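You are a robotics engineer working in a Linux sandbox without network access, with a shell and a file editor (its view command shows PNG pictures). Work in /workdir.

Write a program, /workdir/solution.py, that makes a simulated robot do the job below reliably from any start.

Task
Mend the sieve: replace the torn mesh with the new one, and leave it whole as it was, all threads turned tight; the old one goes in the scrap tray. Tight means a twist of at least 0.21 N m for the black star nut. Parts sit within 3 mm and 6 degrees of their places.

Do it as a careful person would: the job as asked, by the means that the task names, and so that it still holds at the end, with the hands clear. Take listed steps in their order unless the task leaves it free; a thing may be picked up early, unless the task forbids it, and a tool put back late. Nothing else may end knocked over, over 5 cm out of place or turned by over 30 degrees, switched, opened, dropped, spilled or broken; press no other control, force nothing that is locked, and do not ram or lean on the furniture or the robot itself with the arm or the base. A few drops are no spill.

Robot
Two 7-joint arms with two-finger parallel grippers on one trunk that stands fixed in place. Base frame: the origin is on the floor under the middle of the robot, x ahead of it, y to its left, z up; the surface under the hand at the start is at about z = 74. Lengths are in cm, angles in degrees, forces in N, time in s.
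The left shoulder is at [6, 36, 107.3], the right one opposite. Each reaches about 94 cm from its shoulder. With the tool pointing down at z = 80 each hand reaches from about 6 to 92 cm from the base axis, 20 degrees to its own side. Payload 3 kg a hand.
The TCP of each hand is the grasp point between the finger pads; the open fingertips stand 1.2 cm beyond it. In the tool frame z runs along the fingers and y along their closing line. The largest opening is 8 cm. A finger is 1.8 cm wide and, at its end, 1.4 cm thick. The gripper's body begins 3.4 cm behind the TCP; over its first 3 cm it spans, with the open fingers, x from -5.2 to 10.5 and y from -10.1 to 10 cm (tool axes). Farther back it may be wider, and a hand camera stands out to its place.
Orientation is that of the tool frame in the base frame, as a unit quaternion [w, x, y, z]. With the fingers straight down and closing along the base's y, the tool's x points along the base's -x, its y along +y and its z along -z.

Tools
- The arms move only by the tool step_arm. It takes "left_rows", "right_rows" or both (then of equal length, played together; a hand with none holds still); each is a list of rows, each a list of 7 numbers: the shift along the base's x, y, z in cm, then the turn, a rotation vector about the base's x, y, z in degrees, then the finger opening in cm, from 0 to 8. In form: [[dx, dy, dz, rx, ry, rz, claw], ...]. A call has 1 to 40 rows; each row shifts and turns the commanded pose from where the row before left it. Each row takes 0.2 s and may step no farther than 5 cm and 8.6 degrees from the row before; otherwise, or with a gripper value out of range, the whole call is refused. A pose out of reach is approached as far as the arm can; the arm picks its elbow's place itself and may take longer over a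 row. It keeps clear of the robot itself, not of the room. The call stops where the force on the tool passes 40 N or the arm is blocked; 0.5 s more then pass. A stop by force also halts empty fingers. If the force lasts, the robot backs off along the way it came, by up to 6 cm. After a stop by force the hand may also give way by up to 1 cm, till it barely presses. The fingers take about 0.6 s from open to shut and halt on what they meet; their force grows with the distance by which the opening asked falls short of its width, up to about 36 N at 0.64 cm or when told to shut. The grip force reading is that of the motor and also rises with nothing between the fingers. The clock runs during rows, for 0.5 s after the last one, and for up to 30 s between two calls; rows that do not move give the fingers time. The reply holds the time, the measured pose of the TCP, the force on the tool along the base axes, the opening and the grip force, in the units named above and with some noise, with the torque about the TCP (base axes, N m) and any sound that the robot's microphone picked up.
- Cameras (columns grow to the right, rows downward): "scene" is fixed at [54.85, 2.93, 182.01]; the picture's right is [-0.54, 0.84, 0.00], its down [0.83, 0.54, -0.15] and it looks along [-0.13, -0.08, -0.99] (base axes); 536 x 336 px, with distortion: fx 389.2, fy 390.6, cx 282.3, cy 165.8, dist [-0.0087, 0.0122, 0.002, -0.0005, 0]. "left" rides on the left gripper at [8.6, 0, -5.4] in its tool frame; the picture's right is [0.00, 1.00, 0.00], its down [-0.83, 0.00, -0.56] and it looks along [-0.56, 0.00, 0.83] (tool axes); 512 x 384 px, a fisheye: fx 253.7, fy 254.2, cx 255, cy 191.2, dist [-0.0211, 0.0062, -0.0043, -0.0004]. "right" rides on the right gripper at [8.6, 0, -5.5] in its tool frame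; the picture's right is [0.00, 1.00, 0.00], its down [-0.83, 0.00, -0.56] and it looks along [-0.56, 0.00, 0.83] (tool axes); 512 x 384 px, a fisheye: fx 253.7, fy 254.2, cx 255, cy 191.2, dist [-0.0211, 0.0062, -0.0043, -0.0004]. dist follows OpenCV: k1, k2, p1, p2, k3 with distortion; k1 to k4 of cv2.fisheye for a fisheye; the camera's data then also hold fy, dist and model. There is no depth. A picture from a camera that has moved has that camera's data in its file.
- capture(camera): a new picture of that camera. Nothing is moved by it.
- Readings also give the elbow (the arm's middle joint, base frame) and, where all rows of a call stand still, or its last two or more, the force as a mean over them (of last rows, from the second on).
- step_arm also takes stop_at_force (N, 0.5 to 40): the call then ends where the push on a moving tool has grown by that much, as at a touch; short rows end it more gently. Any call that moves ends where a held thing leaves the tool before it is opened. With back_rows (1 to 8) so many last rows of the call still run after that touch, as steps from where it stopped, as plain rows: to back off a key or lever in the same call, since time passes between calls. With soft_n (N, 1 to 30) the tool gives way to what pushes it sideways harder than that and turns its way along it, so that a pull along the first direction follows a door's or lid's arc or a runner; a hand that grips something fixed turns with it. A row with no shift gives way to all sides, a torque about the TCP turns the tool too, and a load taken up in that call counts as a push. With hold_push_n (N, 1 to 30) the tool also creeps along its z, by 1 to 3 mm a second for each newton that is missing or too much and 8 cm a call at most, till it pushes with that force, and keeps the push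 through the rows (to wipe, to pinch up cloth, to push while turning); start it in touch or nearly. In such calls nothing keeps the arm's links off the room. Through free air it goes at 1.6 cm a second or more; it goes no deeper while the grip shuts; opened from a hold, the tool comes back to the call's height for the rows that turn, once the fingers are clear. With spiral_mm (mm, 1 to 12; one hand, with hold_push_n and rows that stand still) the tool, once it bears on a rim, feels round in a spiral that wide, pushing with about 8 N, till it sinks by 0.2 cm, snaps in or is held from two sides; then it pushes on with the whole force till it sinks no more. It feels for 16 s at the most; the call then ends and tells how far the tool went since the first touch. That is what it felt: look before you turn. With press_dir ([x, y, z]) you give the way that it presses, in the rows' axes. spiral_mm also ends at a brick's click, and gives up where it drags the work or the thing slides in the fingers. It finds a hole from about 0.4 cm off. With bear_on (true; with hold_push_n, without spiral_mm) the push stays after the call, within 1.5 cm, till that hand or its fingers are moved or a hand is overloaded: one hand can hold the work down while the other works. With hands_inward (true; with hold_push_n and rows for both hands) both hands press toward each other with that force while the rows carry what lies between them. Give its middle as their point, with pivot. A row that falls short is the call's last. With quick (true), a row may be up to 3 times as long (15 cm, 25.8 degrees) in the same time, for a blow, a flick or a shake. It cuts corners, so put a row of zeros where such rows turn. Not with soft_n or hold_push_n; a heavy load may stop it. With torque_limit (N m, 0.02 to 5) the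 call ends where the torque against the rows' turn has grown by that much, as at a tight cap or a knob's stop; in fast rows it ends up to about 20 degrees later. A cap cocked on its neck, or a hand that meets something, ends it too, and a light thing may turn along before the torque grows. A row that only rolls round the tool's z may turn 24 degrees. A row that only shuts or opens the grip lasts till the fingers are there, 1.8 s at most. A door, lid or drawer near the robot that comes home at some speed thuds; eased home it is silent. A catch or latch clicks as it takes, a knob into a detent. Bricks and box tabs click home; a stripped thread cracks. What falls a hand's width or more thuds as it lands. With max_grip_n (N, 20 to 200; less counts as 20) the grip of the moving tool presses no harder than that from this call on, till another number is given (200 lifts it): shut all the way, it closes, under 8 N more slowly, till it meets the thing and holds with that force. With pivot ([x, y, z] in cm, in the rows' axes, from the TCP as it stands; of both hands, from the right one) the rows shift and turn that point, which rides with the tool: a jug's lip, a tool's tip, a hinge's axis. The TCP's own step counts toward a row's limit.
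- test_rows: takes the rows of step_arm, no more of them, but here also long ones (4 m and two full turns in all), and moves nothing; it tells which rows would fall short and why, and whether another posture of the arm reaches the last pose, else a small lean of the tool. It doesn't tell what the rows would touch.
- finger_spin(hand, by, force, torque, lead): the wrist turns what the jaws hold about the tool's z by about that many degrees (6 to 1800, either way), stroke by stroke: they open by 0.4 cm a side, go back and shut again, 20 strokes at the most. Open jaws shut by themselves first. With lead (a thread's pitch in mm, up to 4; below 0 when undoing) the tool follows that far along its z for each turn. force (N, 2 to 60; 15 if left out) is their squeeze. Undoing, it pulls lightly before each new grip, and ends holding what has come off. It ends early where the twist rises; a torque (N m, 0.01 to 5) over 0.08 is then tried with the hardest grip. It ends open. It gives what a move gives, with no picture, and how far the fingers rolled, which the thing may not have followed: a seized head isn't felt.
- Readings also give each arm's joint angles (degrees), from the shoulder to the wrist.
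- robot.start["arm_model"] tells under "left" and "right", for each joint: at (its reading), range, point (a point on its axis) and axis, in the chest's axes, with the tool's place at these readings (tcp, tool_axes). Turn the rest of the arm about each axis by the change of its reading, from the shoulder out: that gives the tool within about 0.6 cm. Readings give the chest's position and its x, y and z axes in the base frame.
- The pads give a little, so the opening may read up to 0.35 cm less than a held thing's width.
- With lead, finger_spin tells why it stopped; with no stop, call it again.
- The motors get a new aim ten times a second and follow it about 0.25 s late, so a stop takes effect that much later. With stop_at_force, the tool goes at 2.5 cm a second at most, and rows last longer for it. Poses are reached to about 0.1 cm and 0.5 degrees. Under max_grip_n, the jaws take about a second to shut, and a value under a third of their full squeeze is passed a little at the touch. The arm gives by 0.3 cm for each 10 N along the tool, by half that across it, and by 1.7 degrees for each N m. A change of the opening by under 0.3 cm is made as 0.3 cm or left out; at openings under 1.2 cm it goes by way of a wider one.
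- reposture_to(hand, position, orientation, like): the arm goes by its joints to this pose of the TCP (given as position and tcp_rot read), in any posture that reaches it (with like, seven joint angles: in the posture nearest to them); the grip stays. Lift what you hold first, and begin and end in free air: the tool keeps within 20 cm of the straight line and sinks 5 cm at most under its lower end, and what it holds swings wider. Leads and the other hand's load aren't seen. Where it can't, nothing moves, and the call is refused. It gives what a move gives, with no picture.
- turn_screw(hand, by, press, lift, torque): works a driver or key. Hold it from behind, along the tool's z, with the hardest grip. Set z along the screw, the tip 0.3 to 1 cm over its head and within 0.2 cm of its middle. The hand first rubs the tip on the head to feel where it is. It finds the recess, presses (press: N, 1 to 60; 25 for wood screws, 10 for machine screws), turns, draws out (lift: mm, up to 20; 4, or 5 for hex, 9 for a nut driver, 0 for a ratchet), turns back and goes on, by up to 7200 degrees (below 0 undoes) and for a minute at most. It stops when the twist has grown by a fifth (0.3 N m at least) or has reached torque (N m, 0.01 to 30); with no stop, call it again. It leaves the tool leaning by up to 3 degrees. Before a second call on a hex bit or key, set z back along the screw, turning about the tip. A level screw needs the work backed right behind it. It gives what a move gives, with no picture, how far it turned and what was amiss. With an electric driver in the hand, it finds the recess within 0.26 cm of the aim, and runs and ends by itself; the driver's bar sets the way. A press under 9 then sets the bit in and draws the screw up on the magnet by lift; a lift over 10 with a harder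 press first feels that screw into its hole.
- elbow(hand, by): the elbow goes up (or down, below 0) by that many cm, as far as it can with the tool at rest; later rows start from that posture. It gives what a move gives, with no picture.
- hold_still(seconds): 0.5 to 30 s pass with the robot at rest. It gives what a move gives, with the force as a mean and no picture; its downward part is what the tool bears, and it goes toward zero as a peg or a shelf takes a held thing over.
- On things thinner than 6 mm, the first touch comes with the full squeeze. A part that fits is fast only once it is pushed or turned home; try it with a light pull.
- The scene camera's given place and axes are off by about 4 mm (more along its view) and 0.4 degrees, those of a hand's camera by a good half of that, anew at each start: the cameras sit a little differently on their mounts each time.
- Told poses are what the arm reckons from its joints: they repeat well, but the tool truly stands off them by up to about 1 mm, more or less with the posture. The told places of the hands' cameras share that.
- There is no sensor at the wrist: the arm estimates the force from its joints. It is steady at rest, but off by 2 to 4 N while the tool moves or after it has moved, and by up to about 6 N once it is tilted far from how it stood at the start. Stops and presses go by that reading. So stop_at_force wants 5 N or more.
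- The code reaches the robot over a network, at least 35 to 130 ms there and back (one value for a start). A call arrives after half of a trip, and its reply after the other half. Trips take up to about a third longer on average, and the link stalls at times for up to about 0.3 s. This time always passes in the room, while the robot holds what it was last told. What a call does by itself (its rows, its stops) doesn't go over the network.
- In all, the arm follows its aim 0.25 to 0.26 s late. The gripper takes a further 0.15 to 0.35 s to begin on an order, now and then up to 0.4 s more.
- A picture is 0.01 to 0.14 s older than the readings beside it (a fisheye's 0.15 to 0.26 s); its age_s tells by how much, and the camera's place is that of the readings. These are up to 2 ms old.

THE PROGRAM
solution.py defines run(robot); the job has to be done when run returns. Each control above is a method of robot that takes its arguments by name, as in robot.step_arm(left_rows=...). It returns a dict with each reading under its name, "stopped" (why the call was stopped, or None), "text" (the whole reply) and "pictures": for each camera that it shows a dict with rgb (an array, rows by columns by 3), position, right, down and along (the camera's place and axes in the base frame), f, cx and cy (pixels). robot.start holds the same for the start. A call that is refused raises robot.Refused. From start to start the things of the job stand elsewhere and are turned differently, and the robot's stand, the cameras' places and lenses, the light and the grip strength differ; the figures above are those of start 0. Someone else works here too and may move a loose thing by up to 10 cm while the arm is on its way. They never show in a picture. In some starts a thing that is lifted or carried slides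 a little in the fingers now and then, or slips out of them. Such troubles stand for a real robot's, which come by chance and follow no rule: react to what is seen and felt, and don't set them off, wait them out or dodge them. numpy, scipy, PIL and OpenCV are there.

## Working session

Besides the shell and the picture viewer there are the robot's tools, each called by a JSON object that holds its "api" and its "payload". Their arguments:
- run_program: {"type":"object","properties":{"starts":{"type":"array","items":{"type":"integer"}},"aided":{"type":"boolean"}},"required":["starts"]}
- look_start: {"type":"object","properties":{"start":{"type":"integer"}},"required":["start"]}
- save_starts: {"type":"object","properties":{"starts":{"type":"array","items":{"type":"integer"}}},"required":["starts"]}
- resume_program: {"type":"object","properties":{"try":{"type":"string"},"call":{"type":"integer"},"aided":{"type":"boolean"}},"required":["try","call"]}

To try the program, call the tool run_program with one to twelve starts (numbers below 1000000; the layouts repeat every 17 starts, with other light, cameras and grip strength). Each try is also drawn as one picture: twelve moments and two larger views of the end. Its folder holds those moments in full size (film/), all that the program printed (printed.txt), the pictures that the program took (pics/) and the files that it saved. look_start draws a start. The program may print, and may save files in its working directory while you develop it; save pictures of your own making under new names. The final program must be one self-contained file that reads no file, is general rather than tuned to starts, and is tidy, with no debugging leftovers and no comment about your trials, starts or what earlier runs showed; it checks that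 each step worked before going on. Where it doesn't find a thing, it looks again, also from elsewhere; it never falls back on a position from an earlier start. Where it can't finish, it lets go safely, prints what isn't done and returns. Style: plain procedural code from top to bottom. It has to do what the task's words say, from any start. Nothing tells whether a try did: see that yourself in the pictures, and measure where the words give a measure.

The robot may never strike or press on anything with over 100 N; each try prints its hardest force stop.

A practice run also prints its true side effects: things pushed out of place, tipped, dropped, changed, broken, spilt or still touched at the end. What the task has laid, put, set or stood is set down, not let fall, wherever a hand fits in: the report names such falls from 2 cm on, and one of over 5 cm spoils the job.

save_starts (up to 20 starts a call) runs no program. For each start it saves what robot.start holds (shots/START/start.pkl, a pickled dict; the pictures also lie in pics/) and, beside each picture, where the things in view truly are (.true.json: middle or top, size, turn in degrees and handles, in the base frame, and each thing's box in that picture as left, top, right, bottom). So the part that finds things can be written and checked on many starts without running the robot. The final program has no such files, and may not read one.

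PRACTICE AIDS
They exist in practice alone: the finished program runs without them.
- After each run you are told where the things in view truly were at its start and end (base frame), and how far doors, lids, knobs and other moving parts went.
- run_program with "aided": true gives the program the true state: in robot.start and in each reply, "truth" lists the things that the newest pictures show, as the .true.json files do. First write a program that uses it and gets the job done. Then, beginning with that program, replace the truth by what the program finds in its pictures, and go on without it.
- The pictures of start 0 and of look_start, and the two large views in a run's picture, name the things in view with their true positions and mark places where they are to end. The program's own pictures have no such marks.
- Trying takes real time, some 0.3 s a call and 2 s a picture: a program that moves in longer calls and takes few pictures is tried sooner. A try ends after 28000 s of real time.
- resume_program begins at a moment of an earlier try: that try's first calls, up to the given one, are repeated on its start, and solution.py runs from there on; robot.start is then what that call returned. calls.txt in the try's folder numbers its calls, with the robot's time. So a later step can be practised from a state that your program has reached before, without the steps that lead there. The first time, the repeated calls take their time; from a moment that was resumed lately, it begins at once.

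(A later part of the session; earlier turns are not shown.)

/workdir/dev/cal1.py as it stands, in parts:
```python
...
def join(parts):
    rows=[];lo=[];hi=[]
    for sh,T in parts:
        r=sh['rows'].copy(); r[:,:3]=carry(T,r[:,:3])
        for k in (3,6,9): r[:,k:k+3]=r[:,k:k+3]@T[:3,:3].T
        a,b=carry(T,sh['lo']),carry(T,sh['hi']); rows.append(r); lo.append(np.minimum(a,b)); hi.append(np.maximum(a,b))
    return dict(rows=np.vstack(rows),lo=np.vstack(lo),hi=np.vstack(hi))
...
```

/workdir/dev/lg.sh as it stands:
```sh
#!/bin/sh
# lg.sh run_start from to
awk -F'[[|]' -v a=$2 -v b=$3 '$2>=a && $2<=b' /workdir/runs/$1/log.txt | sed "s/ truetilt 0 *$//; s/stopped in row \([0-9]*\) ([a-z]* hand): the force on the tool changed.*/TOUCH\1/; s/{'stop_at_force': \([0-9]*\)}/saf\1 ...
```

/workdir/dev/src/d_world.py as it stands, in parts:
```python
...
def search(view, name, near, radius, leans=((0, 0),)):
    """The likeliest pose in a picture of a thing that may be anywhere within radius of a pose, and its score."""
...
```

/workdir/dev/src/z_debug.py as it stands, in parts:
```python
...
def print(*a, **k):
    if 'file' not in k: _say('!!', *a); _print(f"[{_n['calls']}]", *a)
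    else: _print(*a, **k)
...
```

```bash
cd /workdir && sh dev/lg.sh 039_start1016 466 530 200 | grep -v 'see base'; echo; sh dev/lg.sh 039_start1013 545 580 200
```

```text
[466|706s] step l n1 [75.13 17.92 82.86] aim (75.13 18.00 82.85 y-108.5 t0.0) F[-6.6 1.9 10.7] w2.72 j3 23.5 
[468|707s] step l n1 [75.15 17.92 82.85] aim (75.13 18.00 82.83 y-114.5 t0.0) F[-2.4 -0.6 8.4] w2.72 j3 24.5 
[470|709s] step l n1 [75.15 17.93 82.84] aim (75.13 18.00 82.78 y-120.5 t0.0) F[-2.7 -1.0 11.2] w2.72 j3 25.4 
[472|710s] step l n1 [75.16 17.91 82.81] aim (75.13 18.00 82.77 y-126.5 t0.0) F[-5.0 0.8 12.1] w2.72 j3 27.9 
[474|712s] step l n1 [75.22 17.94 82.82] aim (75.13 18.00 82.77 y-132.5 t0.0) F[-1.5 0.6 9.3] w2.72 j3 28.8 
[476|713s] step l n1 [75.24 17.94 82.8] aim (75.13 18.00 82.73 y-138.5 t0.0) F[-2.9 2.7 13.5] w2.72 j3 29.6 
[478|715s] step l n1 [75.25 17.96 82.73] aim (75.14 18.00 82.75 y-144.5 t0.0) F[-1.8 -0.2 11.3] w2.82 j3 30.7 
[480|716s] step l n1 [75.27 17.98 82.68] aim (75.15 18.00 82.74 y-150.5 t0.0) F[-3.3 0.9 10.3] w2.86 j3 31.6 
[482|718s] step l n1 [75.27 17.99 82.61] aim (75.17 18.00 82.71 y-156.5 t0.0) F[-1.7 1.7 10.8] w2.92 j3 32.4 
[484|719s] step l n1 [75.27 18.0 82.58] aim (75.17 18.00 82.69 y-162.5 t0.0) F[-2.6 -0.2 9.8] w2.92 j3 33.6 
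[486|721s] step l n1 [75.24 17.99 82.58] aim (75.17 18.00 82.65 y-168.5 t0.0) F[-2.6 0.9 8.4] w2.89 j3 34.4 
[488|722s] step l n1 [75.2 17.98 82.57] aim (75.17 18.00 82.59 y-174.5 t0.0) F[-3.6 2.2 11.7] w2.86 j3 35.4 
[490|724s] step l n1 [75.17 17.99 82.57] aim (75.17 18.00 82.59 y179.5 t0.0) F[-4.4 2.7 11.3] w2.75 j3 36.2 
[492|725s] step l n1 [75.2 17.99 82.56] aim (75.17 18.00 82.58 y173.5 t0.0) F[-1.0 1.4 11.4] w2.72 j3 37.0 
[494|727s] step l n1 [75.22 17.95 82.56] aim (75.17 18.00 82.57 y167.5 t0.0) F[0.4 0.4 9.9] w2.72 j3 37.8 
[496|728s] step l n1 [75.28 17.95 82.58] aim (75.17 18.00 82.53 y161.5 t0.0) F[4.1 -2.5 1.3] w2.72 j3 38.7 
[498|730s] step l n1 [75.33 17.92 82.58] aim (75.18 18.00 82.43 y155.5 t0.0) F[0.5 -1.6 11.5] w2.72 j3 39.5 
[500|736s] step l n17 [75.17 18.06 84.04] aim (75.23 18.00 84.65 y75.4 t0.0) F[-2.1 1.3 0.2] w4.05 j3 -9.7 
[501|736s] see first nut [0.72] (75.43 17.97 81.37 y-148.9 t0.1) 
[502|738s] step l n3 [75.35 17.9 82.89] aim (75.47 17.91 83.01 y75.4 t0.0) F[-0.7 2.7 0.6] w4.05 j3 -9.4 saf7 
[503|739s] step l n1 [75.35 17.91 82.91] aim (75.45 17.91 82.99 y75.4 t0.0) F[0.1 3.3 0.3] w2.82 j3 -9.4 
[504|741s] step l n6 [75.36 17.91 84.59] aim (75.45 17.91 84.72 y60.4 t0.0) F[-1.0 0.1 -0.4] w4.01 j3 -6.6 
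[505|741s] see first nut [0.83] (75.38 18.00 81.39 y-149.1 t0.1) 
[506|744s] step l n4 [75.36 17.93 82.88] aim (75.43 17.95 83.03 y60.5 t0.0) F[-2.1 1.4 0.4] w4.01 j3 -6.5 saf7 
[507|745s] step l n1 [75.36 17.93 82.9] aim (75.43 17.95 82.98 y60.5 t0.0) F[-1.5 1.5 0.3] w2.82 j3 -6.5 
[508|747s] step l n6 [75.39 17.99 84.68] aim (75.43 17.95 84.74 y45.4 t0.0) F[-0.5 1.4 2.1] w4.01 j3 -3.9 
[509|747s] see first nut [0.79] (75.35 17.98 81.39 y-149.1 t0.2) 
[510|750s] step l n4 [75.34 17.91 82.92] aim (75.39 17.90 83.02 y45.4 t0.0) F[-1.8 0.8 1.9] w4.01 j3 -3.9 saf7 
[511|751s] step l n1 [75.35 17.91 82.94] aim (75.39 17.90 83.02 y45.4 t0.0) F[-1.1 0.9 2.3] w2.89 j3 -3.9 
[512|753s] step l n6 [75.34 17.98 84.69] aim (75.39 17.90 84.74 y30.4 t0.0) F[-1.3 1.4 -0.3] w4.01 j3 -1.3 
[513|753s] see first nut [0.73] (75.38 17.99 81.39 y-148.6 t0.2) 
[514|755s] step l n4 [75.36 17.96 83.0] aim (75.43 17.90 83.01 y30.4 t0.0) F[-1.2 1.4 1.1] w4.01 j3 0.2 saf7 
[515|757s] step l n1 [75.36 17.96 82.99] aim (75.43 17.90 83.01 y30.4 t0.0) F[-0.8 0.6 1.0] w2.79 j3 0.2 
[516|757s] step l n1 [75.36 17.96 82.99] aim (75.43 17.90 82.71 y30.4 t0.0) F[-3.6 1.8 7.4] w2.79 j3 0.3 
[518|759s] step l n1 [75.45 17.98 83.01] aim (75.43 17.90 82.83 y24.4 t0.0) F[-2.5 2.9 7.0] w2.72 j3 1.1 
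[520|761s] step l n1 [75.4 17.83 82.99] aim (75.43 17.90 82.85 y18.4 t0.0) F[-1.4 0.0 5.7] w2.72 j3 2.1 
[522|762s] step l n1 [75.49 17.86 82.98] aim (75.43 17.90 82.81 y12.4 t0.0) F[-2.5 -0.9 9.1] w2.72 j3 3.1 
[524|764s] step l n1 [75.49 17.85 82.98] aim (75.43 17.90 82.85 y6.4 t0.0) F[-0.7 -0.3 7.8] w2.72 j3 4.3 
[526|765s] step l n1 [75.46 17.85 82.98] aim (75.43 17.90 83.18 y6.4 t0.0) F[-1.5 -0.8 5.2] w2.72 j3 4.4 
[527|766s] step l n1 [75.45 17.84 82.97] aim (75.43 17.90 83.08 y6.4 t0.0) F[-1.8 1.0 0.8] w3.43 j3 4.4 
[528|768s] step l n2 [75.32 18.04 87.65] aim (75.43 17.90 88.00 y6.4 t0.0) F[-0.2 -1.2 1.2] w3.43 j3 4.7 
[528|768s] STEP put_on second nut
[529|769s] step l n1 [75.32 18.01 87.89] aim (75.42 17.94 88.00 y6.4 t0.0) F[0.1 -0.5 -0.2] w3.43 j3 4.7 
[530|772s] step l n9 [51.8 21.24 87.82] aim (51.82 21.18 88.00 y-54.8 t12.0) F[-0.8 -0.6 0.9] w4.01 j3 28.8 

[545|784s] step l n4 [46.35 24.43 82.99] aim (46.43 24.33 82.99 y63.9 t0.0) F[0.1 1.5 1.1] w4.0 j3 28.2 saf7 
[546|785s] step l n1 [46.35 24.43 83.0] aim (46.43 24.33 82.99 y63.9 t0.0) F[1.6 0.9 0.9] w2.79 j3 28.2 
[547|786s] step l n1 [46.34 24.43 82.99] aim (46.43 24.33 82.69 y63.9 t0.0) F[-2.9 2.4 10.1] w2.79 j3 28.2 
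[548|786s] see base [0.8] (46.43 14.33 74.05 y90.4 t0.0) 
[549|787s] step l n1 [46.34 24.39 82.95] aim (46.43 24.33 82.88 y57.9 t0.0) F[-2.1 2.1 7.0] w2.72 j3 28.7 
[550|787s] see base [0.83] (46.44 14.36 74.04 y90.4 t0.0) 
[551|789s] step l n1 [46.5 24.48 82.95] aim (46.43 24.33 82.82 y51.9 t0.0) F[-2.5 2.7 13.7] w2.72 j3 29.3 
[552|789s] see base [0.75] (45.92 14.45 74.03 y86.7 t0.0) 
[553|790s] step l n1 [46.47 24.49 82.94] aim (46.43 24.38 83.15 y51.9 t0.0) F[2.7 -0.5 3.1] w2.72 j3 29.3 
[554|791s] step l n1 [46.35 24.45 82.88] aim (46.43 24.39 83.04 y51.9 t0.0) F[0.2 2.7 1.0] w3.42 j3 29.4 
[555|792s] step l n2 [46.32 24.47 87.9] aim (46.43 24.39 88.00 y51.9 t0.0) F[1.8 0.3 0.1] w3.42 j3 34.9 
[555|792s] STEP put_on second nut
[556|794s] step l n7 [75.93 35.07 87.97] aim (75.98 35.03 88.00 y35.7 t0.5) F[1.0 0.3 -0.2] w4.02 j3 25.5 
[557|795s] step l n2 [75.88 35.08 82.55] aim (75.98 35.03 82.62 y35.7 t0.5) F[0.6 1.4 2.1] w4.02 j3 23.1 
[558|795s] search left second nut [0.6 0.29 0.23 0.18 0.15 0.15 0.16 0.14 0.0 0.13] 0.6 (75.94 35.12 74.10 y-143.7 t0.5)
[558|795s] see second nut [0.59] (75.97 35.16 74.04 y-145.4 t0.5) 
[559|797s] step l n2 [75.88 35.16 77.91] aim (75.98 35.15 77.99 y35.7 t0.0) F[0.7 -0.2 0.8] w4.02 j3 21.3 
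[560|797s] see second nut [0.69] (75.98 35.16 74.03 y-145.8 t0.5) 
[561|799s] step l n5 [75.98 35.22 75.63] aim (76.09 35.14 75.72 y35.6 t0.2) F[-0.3 0.8 1.2] w4.02 j3 20.6 saf7 
[562|800s] step l n1 [75.98 35.23 75.62] aim (76.08 35.14 75.72 y35.6 t0.2) F[-0.3 0.9 1.5] w2.91 j3 20.6 
[563|802s] step l n7 [76.0 35.2 85.97] aim (76.08 35.14 86.09 y35.6 t0.2) F[0.5 0.0 -0.4] w2.91 j3 24.7 
[564|806s] step l n15 [45.26 4.52 86.62] aim (45.33 4.45 86.62 y35.6 t0.1) F[1.7 1.2 -0.1] w2.91 j3 38.6 
[565|807s] step l n1 [45.27 4.48 86.64] aim (45.33 4.45 86.62 y35.6 t0.1) F[1.4 1.1 -0.1] w2.91 j3 38.6 
[566|807s] load second nut [0.65 0.66] (0.04 0.04 -1.57 y178.6 t0.0) 
[566|807s] see base [0.67] (45.78 14.41 74.01 y86.5 t0.0) 
[567|808s] step l n1 [45.19 4.29 85.47] aim (45.26 4.25 85.49 y35.4 t0.2) F[-0.1 1.7 0.7] w2.91 j3 36.8 
[568|808s] load second nut [0.65 0.66] (0.06 0.05 -1.58 y178.7 t0.1) 
[568|808s] see base [0.66] (45.77 14.44 74.00 y86.4 t0.0) 
[569|810s] step l n1 [45.17 4.18 85.1] aim (45.23 4.25 85.07 y35.5 t0.2) F[0.3 2.1 1.4] w2.91 j3 36.5 
[570|811s] step l n3 [45.1 4.3 84.0] aim (45.18 4.35 83.95 y35.8 t0.2) F[3.9 0.6 0.1] w2.91 j3 34.7 saf7 
[571|811s] load second nut [0.56 0.58] (0.06 0.05 -1.58 y178.8 t0.2) 
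[572|812s] step l n1 [45.07 4.29 83.66] aim (45.18 4.35 83.46 y35.8 t0.2) F[2.0 1.8 1.3] w2.91 j3 34.2 saf7 TOUCH1
[573|814s] step l n1 [45.07 4.29 83.66] aim (45.07 4.29 83.66 y35.9 t0.3) F[1.6 1.2 1.1] w3.61 j3 34.2 
[574|815s] step l n3 [45.02 4.37 90.69] aim (45.07 4.29 90.66 y35.9 t0.3) F[1.7 2.2 -1.8] w3.61 j3 41.7 
[575|815s] see second nut [0.72] (45.03 4.33 82.07 y-145.2 t0.5) 
[575|815s] see base [0.69] (45.69 14.40 74.00 y86.0 t0.0) 
[575|815s] STEP tighten second nut
[576|818s] step l n7 [45.17 4.38 85.45] aim (45.07 4.29 85.42 y55.9 t0.0) F[1.8 1.1 -0.7] w4.0 j3 32.1 
[577|818s] see base [0.73] (45.70 14.43 73.98 y85.8 t0.0) 
[577|818s] see second nut [0.62] (45.02 4.39 82.04 y-144.7 t0.4) 
[578|820s] step l n4 [44.96 4.37 83.57] aim (44.96 4.33 83.61 y56.0 t0.0) F[1.2 2.2 1.5] w4.0 j3 30.0 saf7 
[579|821s] step l n1 [44.96 4.36 83.59] aim (44.96 4.33 83.61 y56.0 t0.0) F[0.9 1.9 1.4] w2.73 j3 30.0 
[580|824s] step l n12 [45.02 4.41 83.51] aim (44.97 4.30 83.39 y136.0 t0.0) F[0.7 4.0 3.7] w2.73 j3 70.0 
```

```bash
cd /workdir && cat > dev/tg.py <<'E'
import re,sys,glob
for d in sorted(sum((glob.glob(f'/workdir/runs/{a}*') for a in sys.argv[1:]),[])):
    L=open(d+'/log.txt').read().split('\n'); on=False; rows=[]; name=''
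    def flush():
        if rows:
            out=[]; 
            for r in rows: out.append(r)
            print(d[14:],name,' '.join(out[-11:]),f'({len(out)})')
    for l in L:
        if 'STEP' in l:
            if on: flush()
            on='tighten' in l; rows=[]; name=l.split()[-2]; last=None; st=None; y0=None
        if not on: continue
        m=re.search(r'step (\w) n(\d+) \[.*?\] aim \(.*? y(\S+) .*F\[(.*?)\] w(\S+)',l)
        if m: st=(int(m[2]),float(m[3]),float(m[4].split(',')[2]),float(m[5]))
        m=re.search(r'see base frame .*? y(\S+) ',l)
        if m and st:
            y=float(m[1])
            if st[0]==1 and st[3]<3.1 and last is not None: rows.append(f'{last-y:.1f}/{st[2]:.0f}/{st[3]:.2f}'[:-4]+f'{st[3]:.2f}'[2:])
            elif rows and rows[-1]!='|': rows.append('|')
            last=y
E
python dev/tg.py 039 033 034
```

```text
033_start1003 first -0.1/12/72 0.0/10/72 0.0/12/72 0.1/10/72 0.1/8/72 0.6/8/72 0.7/7/72 0.7/15/72 1.5/10/72 2.1/10/72 3.1/14/74 (35)
033_start1003 second 0.1/10/76 0.1/10/76 0.0/12/84 -0.1/10/90 0.0/10/92 0.1/11/90 -0.2/11/84 0.1/10/76 0.8/11/72 1.8/11/72 5.3/10/72 (45)
033_start1004 first 0.0/9/69 0.0/13/69 0.0/12/69 0.1/11/69 0.0/10/69 0.0/8/69 0.2/11/69 0.3/9/69 0.4/13/69 1.2/10/73 4.1/8/73 (32)
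033_start1004 second -0.1/12/69 0.0/10/69 -0.1/11/69 0.0/11/69 0.1/8/69 0.0/13/69 0.0/11/69 0.0/12/69 0.0/11/69 0.2/12/69 2.9/14/73 (36)
033_start1006 first 0.1/12/80 -0.1/12/80 0.0/11/88 0.0/8/90 0.1/8/92 -0.1/13/90 0.1/11/85 0.0/9/75 1.2/2/73 2.0/16/73 5.1/16/73 (44)
033_start1006 second 0.0/5/80 0.1/10/80 0.4/10/80 1.0/6/85 0.0/10/90 0.0/10/90 -0.1/9/90 0.0/8/85 0.0/10/75 -0.1/11/73 2.8/14/73 (42)
033_start1007 first 0.1/8/73 -0.1/12/73 0.0/11/73 0.0/10/73 0.0/10/73 0.1/10/73 0.1/10/73 0.0/5/73 0.1/13/73 0.5/11/73 2.9/8/75 (34)
033_start1007 second 0.0/12/73 0.0/7/73 | 0.1/6/78 0.1/4/73 -0.1/5/73 0.0/11/73 0.0/12/73 0.1/8/73 0.1/13/73 2.6/7/73 (36)
033_start1008 first 0.0/11/74 | -0.1/10/78 0.1/9/74 0.0/8/74 0.1/11/74 0.1/10/74 -0.1/11/74 0.5/14/74 0.0/13/74 2.8/9/74 (37)
033_start1008 second 0.0/14/74 0.0/12/74 -0.1/13/71 | 0.1/6/74 -0.2/8/71 0.3/6/71 0.1/10/71 0.0/7/71 0.2/7/71 4.8/11/71 (35)
033_start1009 first -0.1/11/73 0.1/13/73 0.0/14/73 0.0/12/73 0.1/12/73 0.0/15/73 0.1/11/73 0.0/15/70 0.2/14/73 0.5/16/73 3.1/13/73 (34)
033_start1009 second 0.0/8/76 0.0/11/76 0.0/11/76 0.0/10/76 0.0/10/76 -0.1/12/76 -0.1/10/76 0.0/14/73 0.0/13/73 0.0/8/76 2.7/10/76 (42)
033_start1011 first 0.1/8/83 0.0/9/90 0.0/9/93 0.0/7/93 -0.1/2/88 0.1/10/81 0.2/10/73 1.2/11/73 | 0.0/6/74 4.0/4/77 (46)
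033_start1011 second 0.1/8/73 0.0/12/73 2.0/11/73 0.0/9/81 0.7/10/88 -0.1/7/91 0.0/8/93 0.1/9/90 0.2/11/83 -0.2/9/74 3.9/9/73 (43)
034_start1005 first 0.1/12/92 0.0/10/92 0.3/13/88 0.6/9/84 0.5/18/77 0.4/23/74 2.2/9/74 1.5/11/74 | 0.1/11/74 3.7/8/77 (49)
034_start1005 second 0.0/12/74 0.2/8/74 2.3/10/74 0.0/11/84 0.0/8/88 0.0/11/92 -0.1/10/92 0.3/8/88 0.8/16/84 0.2/19/74 3.2/19/74 (43)
034_start1010 first 0.6/10/72 0.9/10/76 0.0/12/84 0.0/8/88 0.1/8/92 -0.1/7/92 0.0/10/88 0.0/8/80 -0.1/6/72 0.6/12/72 4.1/10/72 (45)
034_start1010 second 0.1/7/72 0.2/9/72 1.6/10/80 0.0/9/88 0.0/9/92 0.1/10/92 -0.2/7/88 -0.1/9/84 0.0/10/76 2.1/12/72 5.5/11/72 (47)
039_start1012 first 0.1/8/71 -0.1/8/71 -0.1/12/71 0.0/10/71 0.1/12/71 0.2/10/71 0.0/8/71 0.3/11/71 0.3/10/71 2.2/6/71 4.4/10/71 (33)
039_start1012 second 0.1/10/71 0.0/10/71 0.1/10/71 0.0/13/71 0.1/10/71 | 0.1/8/77 0.0/5/74 0.0/6/74 0.6/7/74 3.0/11/77 (36)
039_start1013 first 1.4/9/83 0.0/9/88 0.0/10/93 0.1/8/93 0.0/11/93 0.5/2/93 0.1/5/93 | -0.2/10/79 0.0/7/72 3.7/14/72 (47)
039_start1013 second 0.0/10/74 | 0.1/8/72 0.0/9/72 0.0/9/72 -0.1/10/72 0.1/9/72 1.1/8/72 0.3/12/72 1.6/12/72 3.8/9/73 (37)
039_start1014 first 0.0/9/74 -0.1/14/74 0.0/9/74 0.1/8/74 0.0/13/74 0.0/7/74 0.0/8/74 0.0/13/74 0.2/15/74 1.1/12/74 3.4/8/77 (34)
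039_start1014 second 0.2/6/77 0.0/7/77 0.0/9/77 0.0/8/85 0.0/9/89 0.0/7/93 -0.1/9/93 0.0/9/89 0.0/15/81 0.1/9/74 5.0/8/74 (42)
039_start1015 first 0.0/12/72 -0.1/12/72 0.0/13/72 0.1/12/72 0.0/14/72 0.1/13/72 0.0/12/72 0.0/10/72 0.0/13/72 0.1/14/72 4.8/10/72 (32)
039_start1015 second 0.0/11/72 0.0/13/72 0.0/10/72 0.1/12/72 | 0.1/8/72 0.0/10/72 0.0/9/72 0.1/12/72 0.0/13/72 4.0/14/76 (36)
039_start1016 first 0.0/11/75 0.7/11/72 1.8/10/72 2.0/1/72 4.9/12/72 | -0.1/7/79 0.2/7/72 2.7/6/72 4.5/9/72 5.5/8/72 (52)
039_start1016 second 0.1/10/72 -0.1/10/72 0.0/8/72 0.1/10/72 0.0/9/72 0.4/10/72 0.1/7/72 0.3/1/72 3.4/11/72 2.2/9/72 3.3/9/75 (37)
039_start1017 first 0.0/14/70 0.0/12/70 0.0/11/70 0.0/13/70 0.1/13/70 0.0/11/70 -0.1/12/70 0.1/7/72 0.9/13/72 1.7/15/72 4.9/9/72 (32)
039_start1017 second 0.1/10/72 -0.1/13/72 0.0/11/72 -0.1/10/72 0.1/11/72 -0.1/13/72 0.1/13/72 0.0/12/72 1.1/9/72 0.3/11/72 4.2/8/74 (36)
039_start1018 first 0.1/11/69 0.1/8/69 0.0/11/69 | 0.2/8/76 0.1/14/76 0.0/9/76 0.3/5/76 0.0/11/76 1.7/11/76 3.9/8/76 (38)
039_start1018 second 0.0/11/73 0.0/12/73 0.1/12/73 0.0/10/73 | -0.2/6/73 0.1/7/69 0.1/7/69 0.1/8/69 2.2/10/69 4.1/8/69 (36)
039_start1019 first 1.6/11/74 0.3/12/74 0.7/8/74 -0.1/9/82 0.0/9/89 0.0/9/92 0.0/9/92 0.1/7/87 0.2/12/82 -0.1/12/74 2.8/6/74 (42)
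039_start1019 second 0.2/12/74 0.0/11/74 0.0/11/75 0.1/9/82 0.0/11/89 0.0/11/92 0.1/11/92 1.8/9/91 0.0/10/82 0.3/13/75 2.7/12/74 (41)
039_start1020 first -0.1/10/90 0.1/9/94 -0.1/9/94 0.0/8/90 0.0/6/83 0.3/9/76 0.1/5/73 0.9/11/73 0.2/10/73 1.3/16/73 5.4/10/73 (45)
039_start1020 second 0.0/11/73 0.1/11/73 | 0.4/6/73 -0.1/10/73 0.1/9/73 -0.1/7/73 0.3/8/73 0.6/7/73 0.7/7/73 3.9/11/73 (36)
039_start1021 first 1.4/8/72 0.7/10/80 1.6/7/84 0.1/8/90 -0.1/8/92 0.0/5/90 0.0/5/84 -0.1/7/76 0.0/8/72 1.2/7/72 2.6/11/72 (45)
039_start1021 second -0.1/9/72 -0.1/9/72 -0.1/11/72 0.0/8/72 0.1/9/72 -0.1/11/72 0.0/15/72 0.0/11/72 0.1/8/72 1.0/9/72 4.5/7/76 (34)
039_start1022 first 0.0/8/71 0.0/11/71 0.0/10/71 0.2/11/71 0.1/8/71 0.1/9/71 0.2/7/71 0.1/8/71 0.2/16/71 0.4/11/72 3.4/12/72 (35)
039_start1022 second 0.1/16/71 0.0/15/71 0.0/15/71 -0.1/6/71 0.0/16/71 0.0/11/71 0.0/18/71 0.9/14/71 0.5/14/71 1.1/13/72 4.1/12/72 (39)
039_start1023 first 0.1/8/78 0.0/12/78 0.0/12/80 0.2/10/86 -0.1/8/90 0.1/12/93 0.0/11/92 0.1/10/86 0.0/10/78 0.6/9/74 3.0/12/74 (43)
039_start1023 second 0.1/6/78 0.1/7/78 0.3/12/78 1.1/10/81 -0.1/10/87 0.0/9/92 -0.1/8/92 0.0/9/88 0.0/11/81 -0.3/10/71 2.7/12/71 (42)
```

```bash
cd /workdir; cat dev/src/f_job.py
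```

```text
# ---------------------------------------------------------------- handling parts

def attempt(step, *arguments):
    """Runs a step, and after a mishap gets clear, finds what is missing and runs it again."""
    for link['mishaps'] in range(14):
        try:
            for name in sorted(lost):
                find(name)
                note_if_seated(name)
            return step(*arguments)
        except (Mishap, link['robot'].Refused) as mishap:
            print('Trying again:', mishap)
            get_clear()
    raise GiveUp('a step failed again and again')


def get_clear():
    for side, arm in arms.items():
        try:
            arm['aim'] = arm['at']
            if not load_of(side) and arm['opening'] == 0:
                play(side, finger_rows(side, min(8.0, reading(side, 'gripper_width') + 0.8)))
            rise(side)
        except (Mishap, link['robot'].Refused) as mishap:
            print('While getting clear:', mishap)


def seated(name):
    """Whether a part sits where it belongs on the sieve. A nut may ride high, and a handle lean, till it is tight."""
    T, seat, period = where(name), seat_of(name), SHAPES[KIND[name]]['period']
    high, askew = T[2, 3] - seat[2, 3], wrap((yaw_of(T) - yaw_of(seat)) * 360 / period) * period / 360
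    if apart(T, seat) > 0.6:
        return False
    if KIND[name] == 'nut':
        return -RIDE - 0.3 < high < 0.35 and tilt_of(T) < 7
    if name in HANDLES and name not in map(UNDER.get, tight):
        return -0.3 < high < 0.6 and abs(askew) < 5 and tilt_of(T) < 12
    return abs(high) < 0.3 and abs(askew) < 5 and tilt_of(T) < 3


def note_if_seated(name):
    if name in SEATS and seated(name):
        hand_over(name, BASE)
        if name == 'clamp frame':
            things[name] = SEATS[name]


def see_closely(side, name, shift):
    """Corrects the pose of a thing under the hand, and that of the sieve if the thing is on it."""
    view = look(side)
    if carrier[name] == BASE:
        must_see(view, BASE, shift)
        must_see(view, name, 0.12, 0.12, 2.5 if name in HANDLES else 0.7)
    else:
        must_see(view, name, shift, shift * 0.7, shift * 3)


def pick_up(name, side, grip):
    least, most = GRIPS[KIND[name]][2]
    ready(side)
    travel(side, raised(where(name) @ grip, 7), opening_for(name, grip))
    see_closely(side, name, 0.6)
    move(side, grip_pose(side, name, grip) @ pose(z=2.4))
    see_closely(side, name, 0.15)
    if lower(side, trimmed(side, grip_pose(side, name, grip))) > 0.3:
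        raise Mishap(f'the fingers met something over the {name}')
    play(side, finger_rows(side, 0.0))
    if not least < reading(side, 'gripper_width') < most:
        raise Mishap(f'the fingers did not get hold of the {name}')
    leaning = name in HANDLES and carrier[name] == BASE
    hand_over(name, side)
    axis = things[name][:3, 2]
    things[name] = nudged(pose(), [0, 0, 0, *np.degrees(axis[1] * np.cross(Y, axis))]) @ things[name]   # pads square it
    if leaning:
        move(side, trimmed(side, raised(seat_of(name), 0.5) @ inv(things[name])))
    rise(side)


def hand_for(side, name, T, grip):
    """The hand's pose with this grip on a part at T. A nut is round, so it is taken as the hand is turned."""
    if KIND[name] == 'nut':
        T = T @ pose(yaw=yaw_of(inv(T) @ arms[side]['aim'] @ inv(grip)))
    return T @ grip


def grip_pose(side, name, grip):
    """The hand's pose on a part: upright, unless it really leans."""
    T = hand_for(side, name, where(name), grip)
    return T if tilt_of(T) > 3 else pose(*T[:3, 3], yaw_of(T))


def let_go(side, name):
    hand_over(name, None)
    play(side, finger_rows(side, max(1.8, reading(side, 'gripper_width') + 0.7)))
    move(side, raised(arms[side]['aim'], 7), 2.5)


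def get_hold(name):
    """Makes sure that a part is held by a hand that can bring it to where it ends. Returns the hand and the goal."""
    choice = plan(name, where(name), holds_now(name, GRIPS[KIND[name]][0]), goals_of(name))
    if not choice:
        park(name)
        raise Mishap(f'the {name} needed another grip')
    side, grip, goal = choice
    if carrier[name] != side:
        pick_up(name, side, grip)
    return side, goal


def set_down(side, name, goal):
    """Sets a held thing down at goal, over which the hand stands, and sees where it has come to rest."""
    see_load(look(side), name)
    T = hand_for(side, name, goal, inv(things[name]))
    move(side, raised(T, 1.0), 2.5)
    if lower(side, raised(T, -0.15)) > 0.7 + 0.02 * tilt_of(T):
        table['votes'][np.linalg.norm(GRID[:, :2] - goal[:2, 3], axis=1) < 4] = -1
        raise Mishap(f'something lies under the {name}')
    let_go(side, name)
    if max(tilt_of(T), tilt_of(goal)) > 25:      # it may have settled some other way
        lost.add(name)
    else:
        must_see(look(side), name, 0.3, 0.12, 1.0 + 0.07 * tilt_of(T))


def park(name):
    side, grip, goal = free_place(name)
    if carrier[name] != side:
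        pick_up(name, side, grip)
    travel(side, raised(goal, 5) @ grip)
    set_down(side, name, goal)


def take_off(name):
    """Takes a part off the sieve and sets it on the table. One that fell on the way may stay where it lies clear."""
    if carrier[name] is not None or in_the_way(name):
        park(name)


def in_the_way(name):
    """Whether a part has not come to lie flat, or lies where the meshes are to be handled."""
    points = carry(where(name), SHAPES[KIND[name]]['rows'][:, :3])
    return tilt_of(where(name)) > 5 or any(
        within(carry(inv(where(other)), points)[:, :2], (-x, -y), (x, y)).any()
        for other, x, y in ((BASE, 16, 11), (TRAY, 12, 9.5), ('new mesh', 10, 9)))


def in_tray(name):
    T = inv(where(TRAY)) @ where(name)
    return carrier[name] is None and T[2, 3] < 1.0 and tilt_of(T) < 4 and abs(T[0, 3]) < 5 and abs(T[1, 3]) < 4


def scrap(name):
    if not in_tray(name):
        side, goal = get_hold(name)
        goal = inv(where(TRAY)) @ goal
        travel(side, raised(where(TRAY) @ goal, 9) @ inv(things[name]))
        must_see(look(side), TRAY, 1.0, 0.2, 0.2)
        move(side, raised(where(TRAY) @ goal, 4.2) @ inv(things[name]), 2.5)
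        set_down(side, name, where(TRAY) @ goal)
    if not in_tray(name):
        raise Mishap(f'the {name} does not lie in the tray')


def put_on(name):
    """Puts a part in its place on the sieve and sees that it sits there."""
    turned[name] = 0
    if carrier[name] == BASE:
        return
    side, goal = get_hold(name)
    insert(side, name, inv(where(BASE)) @ goal)
    let_go(side, name)
    if name in HANDLES:
        things[name] = things[name] @ LEANING
    view = look(side)
    must_see(view, name, 0.2, 0.3, 4 if name in HANDLES else 2)
    must_see(view, BASE, 0.2)
    note_if_seated(name)
    if carrier[name] != BASE:
        raise Mishap(f'the {name} does not sit right')


def look_past_frame(side, home, name):
    """A held frame hides all on its side of the hand, so the base frame is looked at from over its middle."""
    travel(side, pose(*where(BASE)[:2, 3], SAFE + 1, yaw_of(home)) @ pose(-3, math.copysign(2, things[name][1, 3])))
    view = look(side)
    see_load(view, name)
    must_see(view, BASE, 0.4)


def insert(side, name, seat):
    """Lines a held part up with its seat by the camera, leads it in and lowers it home."""
    kind, arm = KIND[name], arms[side]
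    frame, corners = kind in ('clamp', 'mesh'), SHAPES[kind]['rows'][:, :3]

    def hand_pose(height):
        return hand_for(side, name, where(BASE) @ pose(z=height) @ seat, inv(things[name]))

    def straight_to(height):
        return raised(arm['aim'], hand_pose(height)[2, 3] - arm['aim'][2, 3])

    for tries in range(4):
        if frame:
            look_past_frame(side, hand_pose(0), name)
        if frame or not tries:
            travel(side, hand_pose(ENTRY[kind] + 1.8))
        for height, shift in ((0.7, 0.4), (0.25, 0.1)):
            view = look(side)
            score = see_load(view, name)
            if not frame:
                must_see(view, BASE, shift)
            move(side, trimmed(side, hand_pose(ENTRY[kind] + height)))
        before, unloaded = things[name], reading(side, 'force')[2]
        inside = trimmed(side, hand_pose(ENTRY[kind] - 0.8))
        if frame and tries:
            move(side, raised(inside, 0.8))
            wiggle(side, 0.5, 0.12 + 0.05 * tries)
        blocked = lower(side, inside) > 0.35 or reading(side, 'force')[2] > unloaded + 6.5
        if blocked and not frame:
            play(side, finger_rows(side, 0.0) * 3, hold_push_n=8, spiral_mm=4)
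            arm['aim'] = arm['at']
            blocked = arm['at'][2, 3] - inside[2, 3] > 0.35
        if not blocked and see_load(look(side), name) > score - 0.17:
            if (carry(things[name], corners) - carry(before, corners))[:, 2].max() < 0.35:
                break
        move(side, straight_to(ENTRY[kind] + 1.8), 1.5)
    else:
        raise Mishap(f'the {name} does not go on')
    home = straight_to(-0.12)
    if lower(side, home) > 0.35:
        wiggle(side, 0.3, 0.15)
        if lower(side, home) > 0.6:
            raise Mishap(f'the {name} does not go home')


# ---------------------------------------------------------------- the nuts

def nut_hand(name):
    return 'left' if apart(shoulder('left'), where(name)) < REACH - 1.5 else 'right'


def open_angles(side, name, sense):
    """The wrist angles at which the open fingers clear the handle's bar, the longest stroke in this sense first."""
    angles = [-sense * angle for angle in range(140, -100, -5)]
    along = yaw_of(where(BASE))
    return [a for a in angles if abs(wrap(2 * (yaw_of(with_wrist(side, where(name), a)) - along))) < 84]


def grip_nut(side, name, angle):
    """Grips a nut on its stud with this wrist angle, after a fresh look from just over it."""
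    arm = arms[side]

    def on_nut():
        return raised(with_wrist(side, where(name), angle), 1.55)

    over = apart(arm['aim'], where(name)) < 1
    if over:
        rows = finger_rows(side, 3.5)
        rows += rows_to(side, pose(*arm['aim'][:2, 3], on_nut()[2, 3] + 1.8, yaw_of(arm['aim'])))
        rows += roll_rows(side, 0) * 2 + finger_rows(side, GRIPS['nut'][1])
        play(side, rows + roll_rows(side, angle - wrist(side, arm['aim'])))
    if not over or crooked(side):
        travel(side, raised(on_nut(), 7), GRIPS['nut'][1])
        see_closely(side, name, 0.6)
        move(side, raised(on_nut(), 1.8))
    see_closely(side, name, 0.25)
    if lower(side, pose(*(arm['aim'] - arm['at'])[:3, 3]) @ on_nut()) > 0.3:
        raise Mishap(f'the fingers met something beside the {name}')
    play(side, finger_rows(side, 0.0))
    least, most = GRIPS['nut'][2]
    if not least < reading(side, 'gripper_width') < most:
        raise Mishap(f'the fingers did not get hold of the {name}')


def turn_nut(side, name, angle, place, press=0.0):
    """Turns the gripped nut, counter-clockwise for an angle over 0, and follows it along its thread.

    Each stroke also draws the nut a little toward place, or the loose sieve would creep away.
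    """
    back, start = np.clip(0.6 * (place - where(name))[:2, 3], -0.2, 0.2), wrist(side, arms[side]['at'])
    try:
        play(side, roll_rows(side, angle, (*back, angle / 360 * PITCH - press)))
    finally:
        angle = wrist(side, arms[side]['at']) - start
        turned[name] += abs(angle)
        height = np.clip(things[name][2, 3] - SEATS[name][2, 3] + angle / 360 * PITCH, 0, RIDE)
        things[name] = pose(*things[name][:2, 3], SEATS[name][2, 3] + height, yaw_of(things[name]) + angle)


def unscrew(name):
    """Undoes a nut till it lifts without the sieve, and keeps hold of it."""
    if carrier[name] != BASE:
        return
    side = nut_hand(name)
    ready(side)
    tight.discard(name)
    things[UNDER[name]], place = SEATS[UNDER[name]] @ LEANING, where(name)
    for enough in (THREAD + 300, THREAD + 700, THREAD + 1500):
        while turned[name] < enough - 30:
            start = open_angles(side, name, 1)[0]
            grip_nut(side, name, start)
            turn_nut(side, name, min(enough - turned[name], 140 - start), place)
        grip_nut(side, name, min(open_angles(side, name, 1), key=abs))
        hand_over(name, side)
        before = where(BASE)
        move(side, raised(arms[side]['aim'], 0.9), 0.3)
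        must_see(look(side), BASE, 0.2, 0.25, 1.5)
        if (where(BASE) @ SEATS[name])[2, 3] - (before @ SEATS[name])[2, 3] < 0.3:
            return rise(side)
        things[BASE] = before
        move(side, raised(arms[side]['aim'], -0.9), 0.3)
        hand_over(name, BASE)
    raise GiveUp(f'the {name} does not come off')


def run_down(side, name):
    """Screws a nut down in long strokes till it is a little short of its seat."""
    place = where(name)
    for _ in range(25):
        start = open_angles(side, name, -1)[0]
        grip_nut(side, name, start)
        seen_height = things[name][2, 3] - SEATS[name][2, 3]
        left = max(THREAD - 150 - turned[name], (seen_height - 0.3) / PITCH * 360)
        if left < 10:
            return
        turn_nut(side, name, -min(left, 140 + start), place, 0.12 * (seen_height > RIDE - 0.2))
    raise GiveUp(f'the {name} does not take the thread')


def grip_flats(side, name):
    """Grips a nut where it is narrowest, as the fingers cannot slip there."""
    widths = {}
    for angle in open_angles(side, name, -1)[:12:3]:
        grip_nut(side, name, angle)
        widths[angle] = reading(side, 'gripper_width')
        if widths[angle] < 2.8:
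            return
    if widths[angle] > min(widths.values()):
        grip_nut(side, name, min(widths, key=widths.get))


def tighten(name):
    """Turns a nut till the whole sieve begins to turn with it.

    The wrist's own reading of a twist is too coarse, so the sieve's friction on the table serves as the gauge.
    With the sieve pressed down by 10 N, it takes about 0.5 N m to turn it.
    """
    side = nut_hand(name)
    ready(side)
    try:
        run_down(side, name)
    finally:
        if BASE in lost:        # the nut may have come to its seat early and swung the sieve round
            turned[name] = THREAD
    things[UNDER[name]] = SEATS[UNDER[name]]
    for _ in range(7):
        grip_flats(side, name)
        unloaded = reading(side, 'force')[2]
        move(side, raised(arms[side]['aim'], -0.3))
        must_see(look(side), BASE, 0.2)
        while wrist(side, arms[side]['aim']) > -140:
            push, before = reading(side, 'force')[2] - unloaded, yaw_of(where(BASE))
            turn_nut(side, name, -6, where(name), float(np.clip(0.015 * (10 - push), -0.1, 0.1)))
            must_see(look(side), BASE, 0.5)
            if push > 6 and wrap(before - yaw_of(where(BASE))) > 2.5:
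                move(side, raised(arms[side]['aim'], 0.3))
                play(side, finger_rows(side, 3.4))
                rise(side)
                tight.add(name)
                return
    raise GiveUp(f'the {name} does not get tight')


# ---------------------------------------------------------------- the job

def begin(robot):
    link.update(robot=robot, mishaps=0)
    for store in (arms, things, carrier, lost, table, turned, tight):
        store.clear()
    arms.update(left={}, right={})
    turned.update(dict.fromkeys(NUTS, 0))
    tight.update(NUTS)
    take_reply(robot.start)
    for side, arm in arms.items():
        view = make_view(robot.start['pictures'][side])
        mount = inv(arm['at']) @ view['T']
        arm.update({'told mount': mount}, mount=mount, cast=view['grey'], ready=False)
        arm.update(aim=arm['at'], opening=8.0, stuck=False, missed=[])
    for name in KIND:
        on_sieve = name in SEATS and name != 'new mesh'
        things[name], carrier[name] = (SEATS[name], BASE) if on_sieve else (pose(60, 10, TABLE), None)
    lost.update((BASE, TRAY, 'new mesh'))
    views = [view_of(camera, robot.start['pictures'][camera]) for camera in ('left', 'right', 'scene')]
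    for name in (BASE, TRAY, 'new mesh'):
        for view in views:
            T, score = search(view, name, pose(60, 15), 42)
            if score > GOOD + 0.1:
                things[name] = T
                lost.discard(name)
                break
    survey(views[:2])


def look_round():
    survey(calibrate('left'))
    table['kept'] = free_place('clamp frame')[2]


def inspect():
    """Looks the finished sieve over from both ends. Returns what is amiss."""
    for name in NUTS:
        side = nut_hand(name)
        travel(side, viewpoint(side, where(name), open_angles(side, name, -1)[0] * 0.5, SAFE + 2), 8.0)
        view = look(side)
        must_see(view, BASE, 0.6)
        for part in ('clamp frame', UNDER[name], name):
            must_see(view, part, 0.15, 0.15, 1.0)
    high = [name for name in NUTS if (inv(where(BASE) @ SEATS[name]) @ where(name))[2, 3] > 0.25]
    return [f'The {name} does not sit right.' for name in SEATS
            if name != 'torn mesh' and (name in high or not seated(name))]


def leave(side):
    """Sets down what the hand may still hold, and takes the hand away."""
    for last_resort in (False, True):
        try:
            name = load_of(side)
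            if name and last_resort:
                lower(side, raised(arms[side]['aim'], TABLE - where(name)[2, 3]))
                let_go(side, name)
            elif name:
                park(name)
            get_clear()
            return rest(side)
        except (Mishap, GiveUp, link['robot'].Refused) as mishap:
            print('While leaving:', mishap)


def run(robot):
    steps = [('look round', look_round)]
    for name in NUTS:
        steps += [(f'undo the {name}', unscrew, name), (f'put the {name} aside', take_off, name)]
    steps += [(f'take the {name} off', take_off, name) for name in (*HANDLES, 'clamp frame')]
    steps += [('put the torn mesh in the scrap tray', scrap, 'torn mesh')]
    steps += [(f'put the {name} on', put_on, name) for name in ('new mesh', 'clamp frame', *HANDLES)]
    for name in NUTS:
        steps += [(f'put the {name} on', put_on, name), (f'tighten the {name}', tighten, name)]
    begin(robot)
    try:
        while steps:
            attempt(*steps[0][1:])
            steps.pop(0)
        print(' '.join(attempt(inspect)) or 'The sieve is mended.')
    except GiveUp as reason:
        print(f'Stopped, as {reason}. Not done:', '; '.join(step[0] for step in steps))
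    for side in SIDE:
        leave(side)
```

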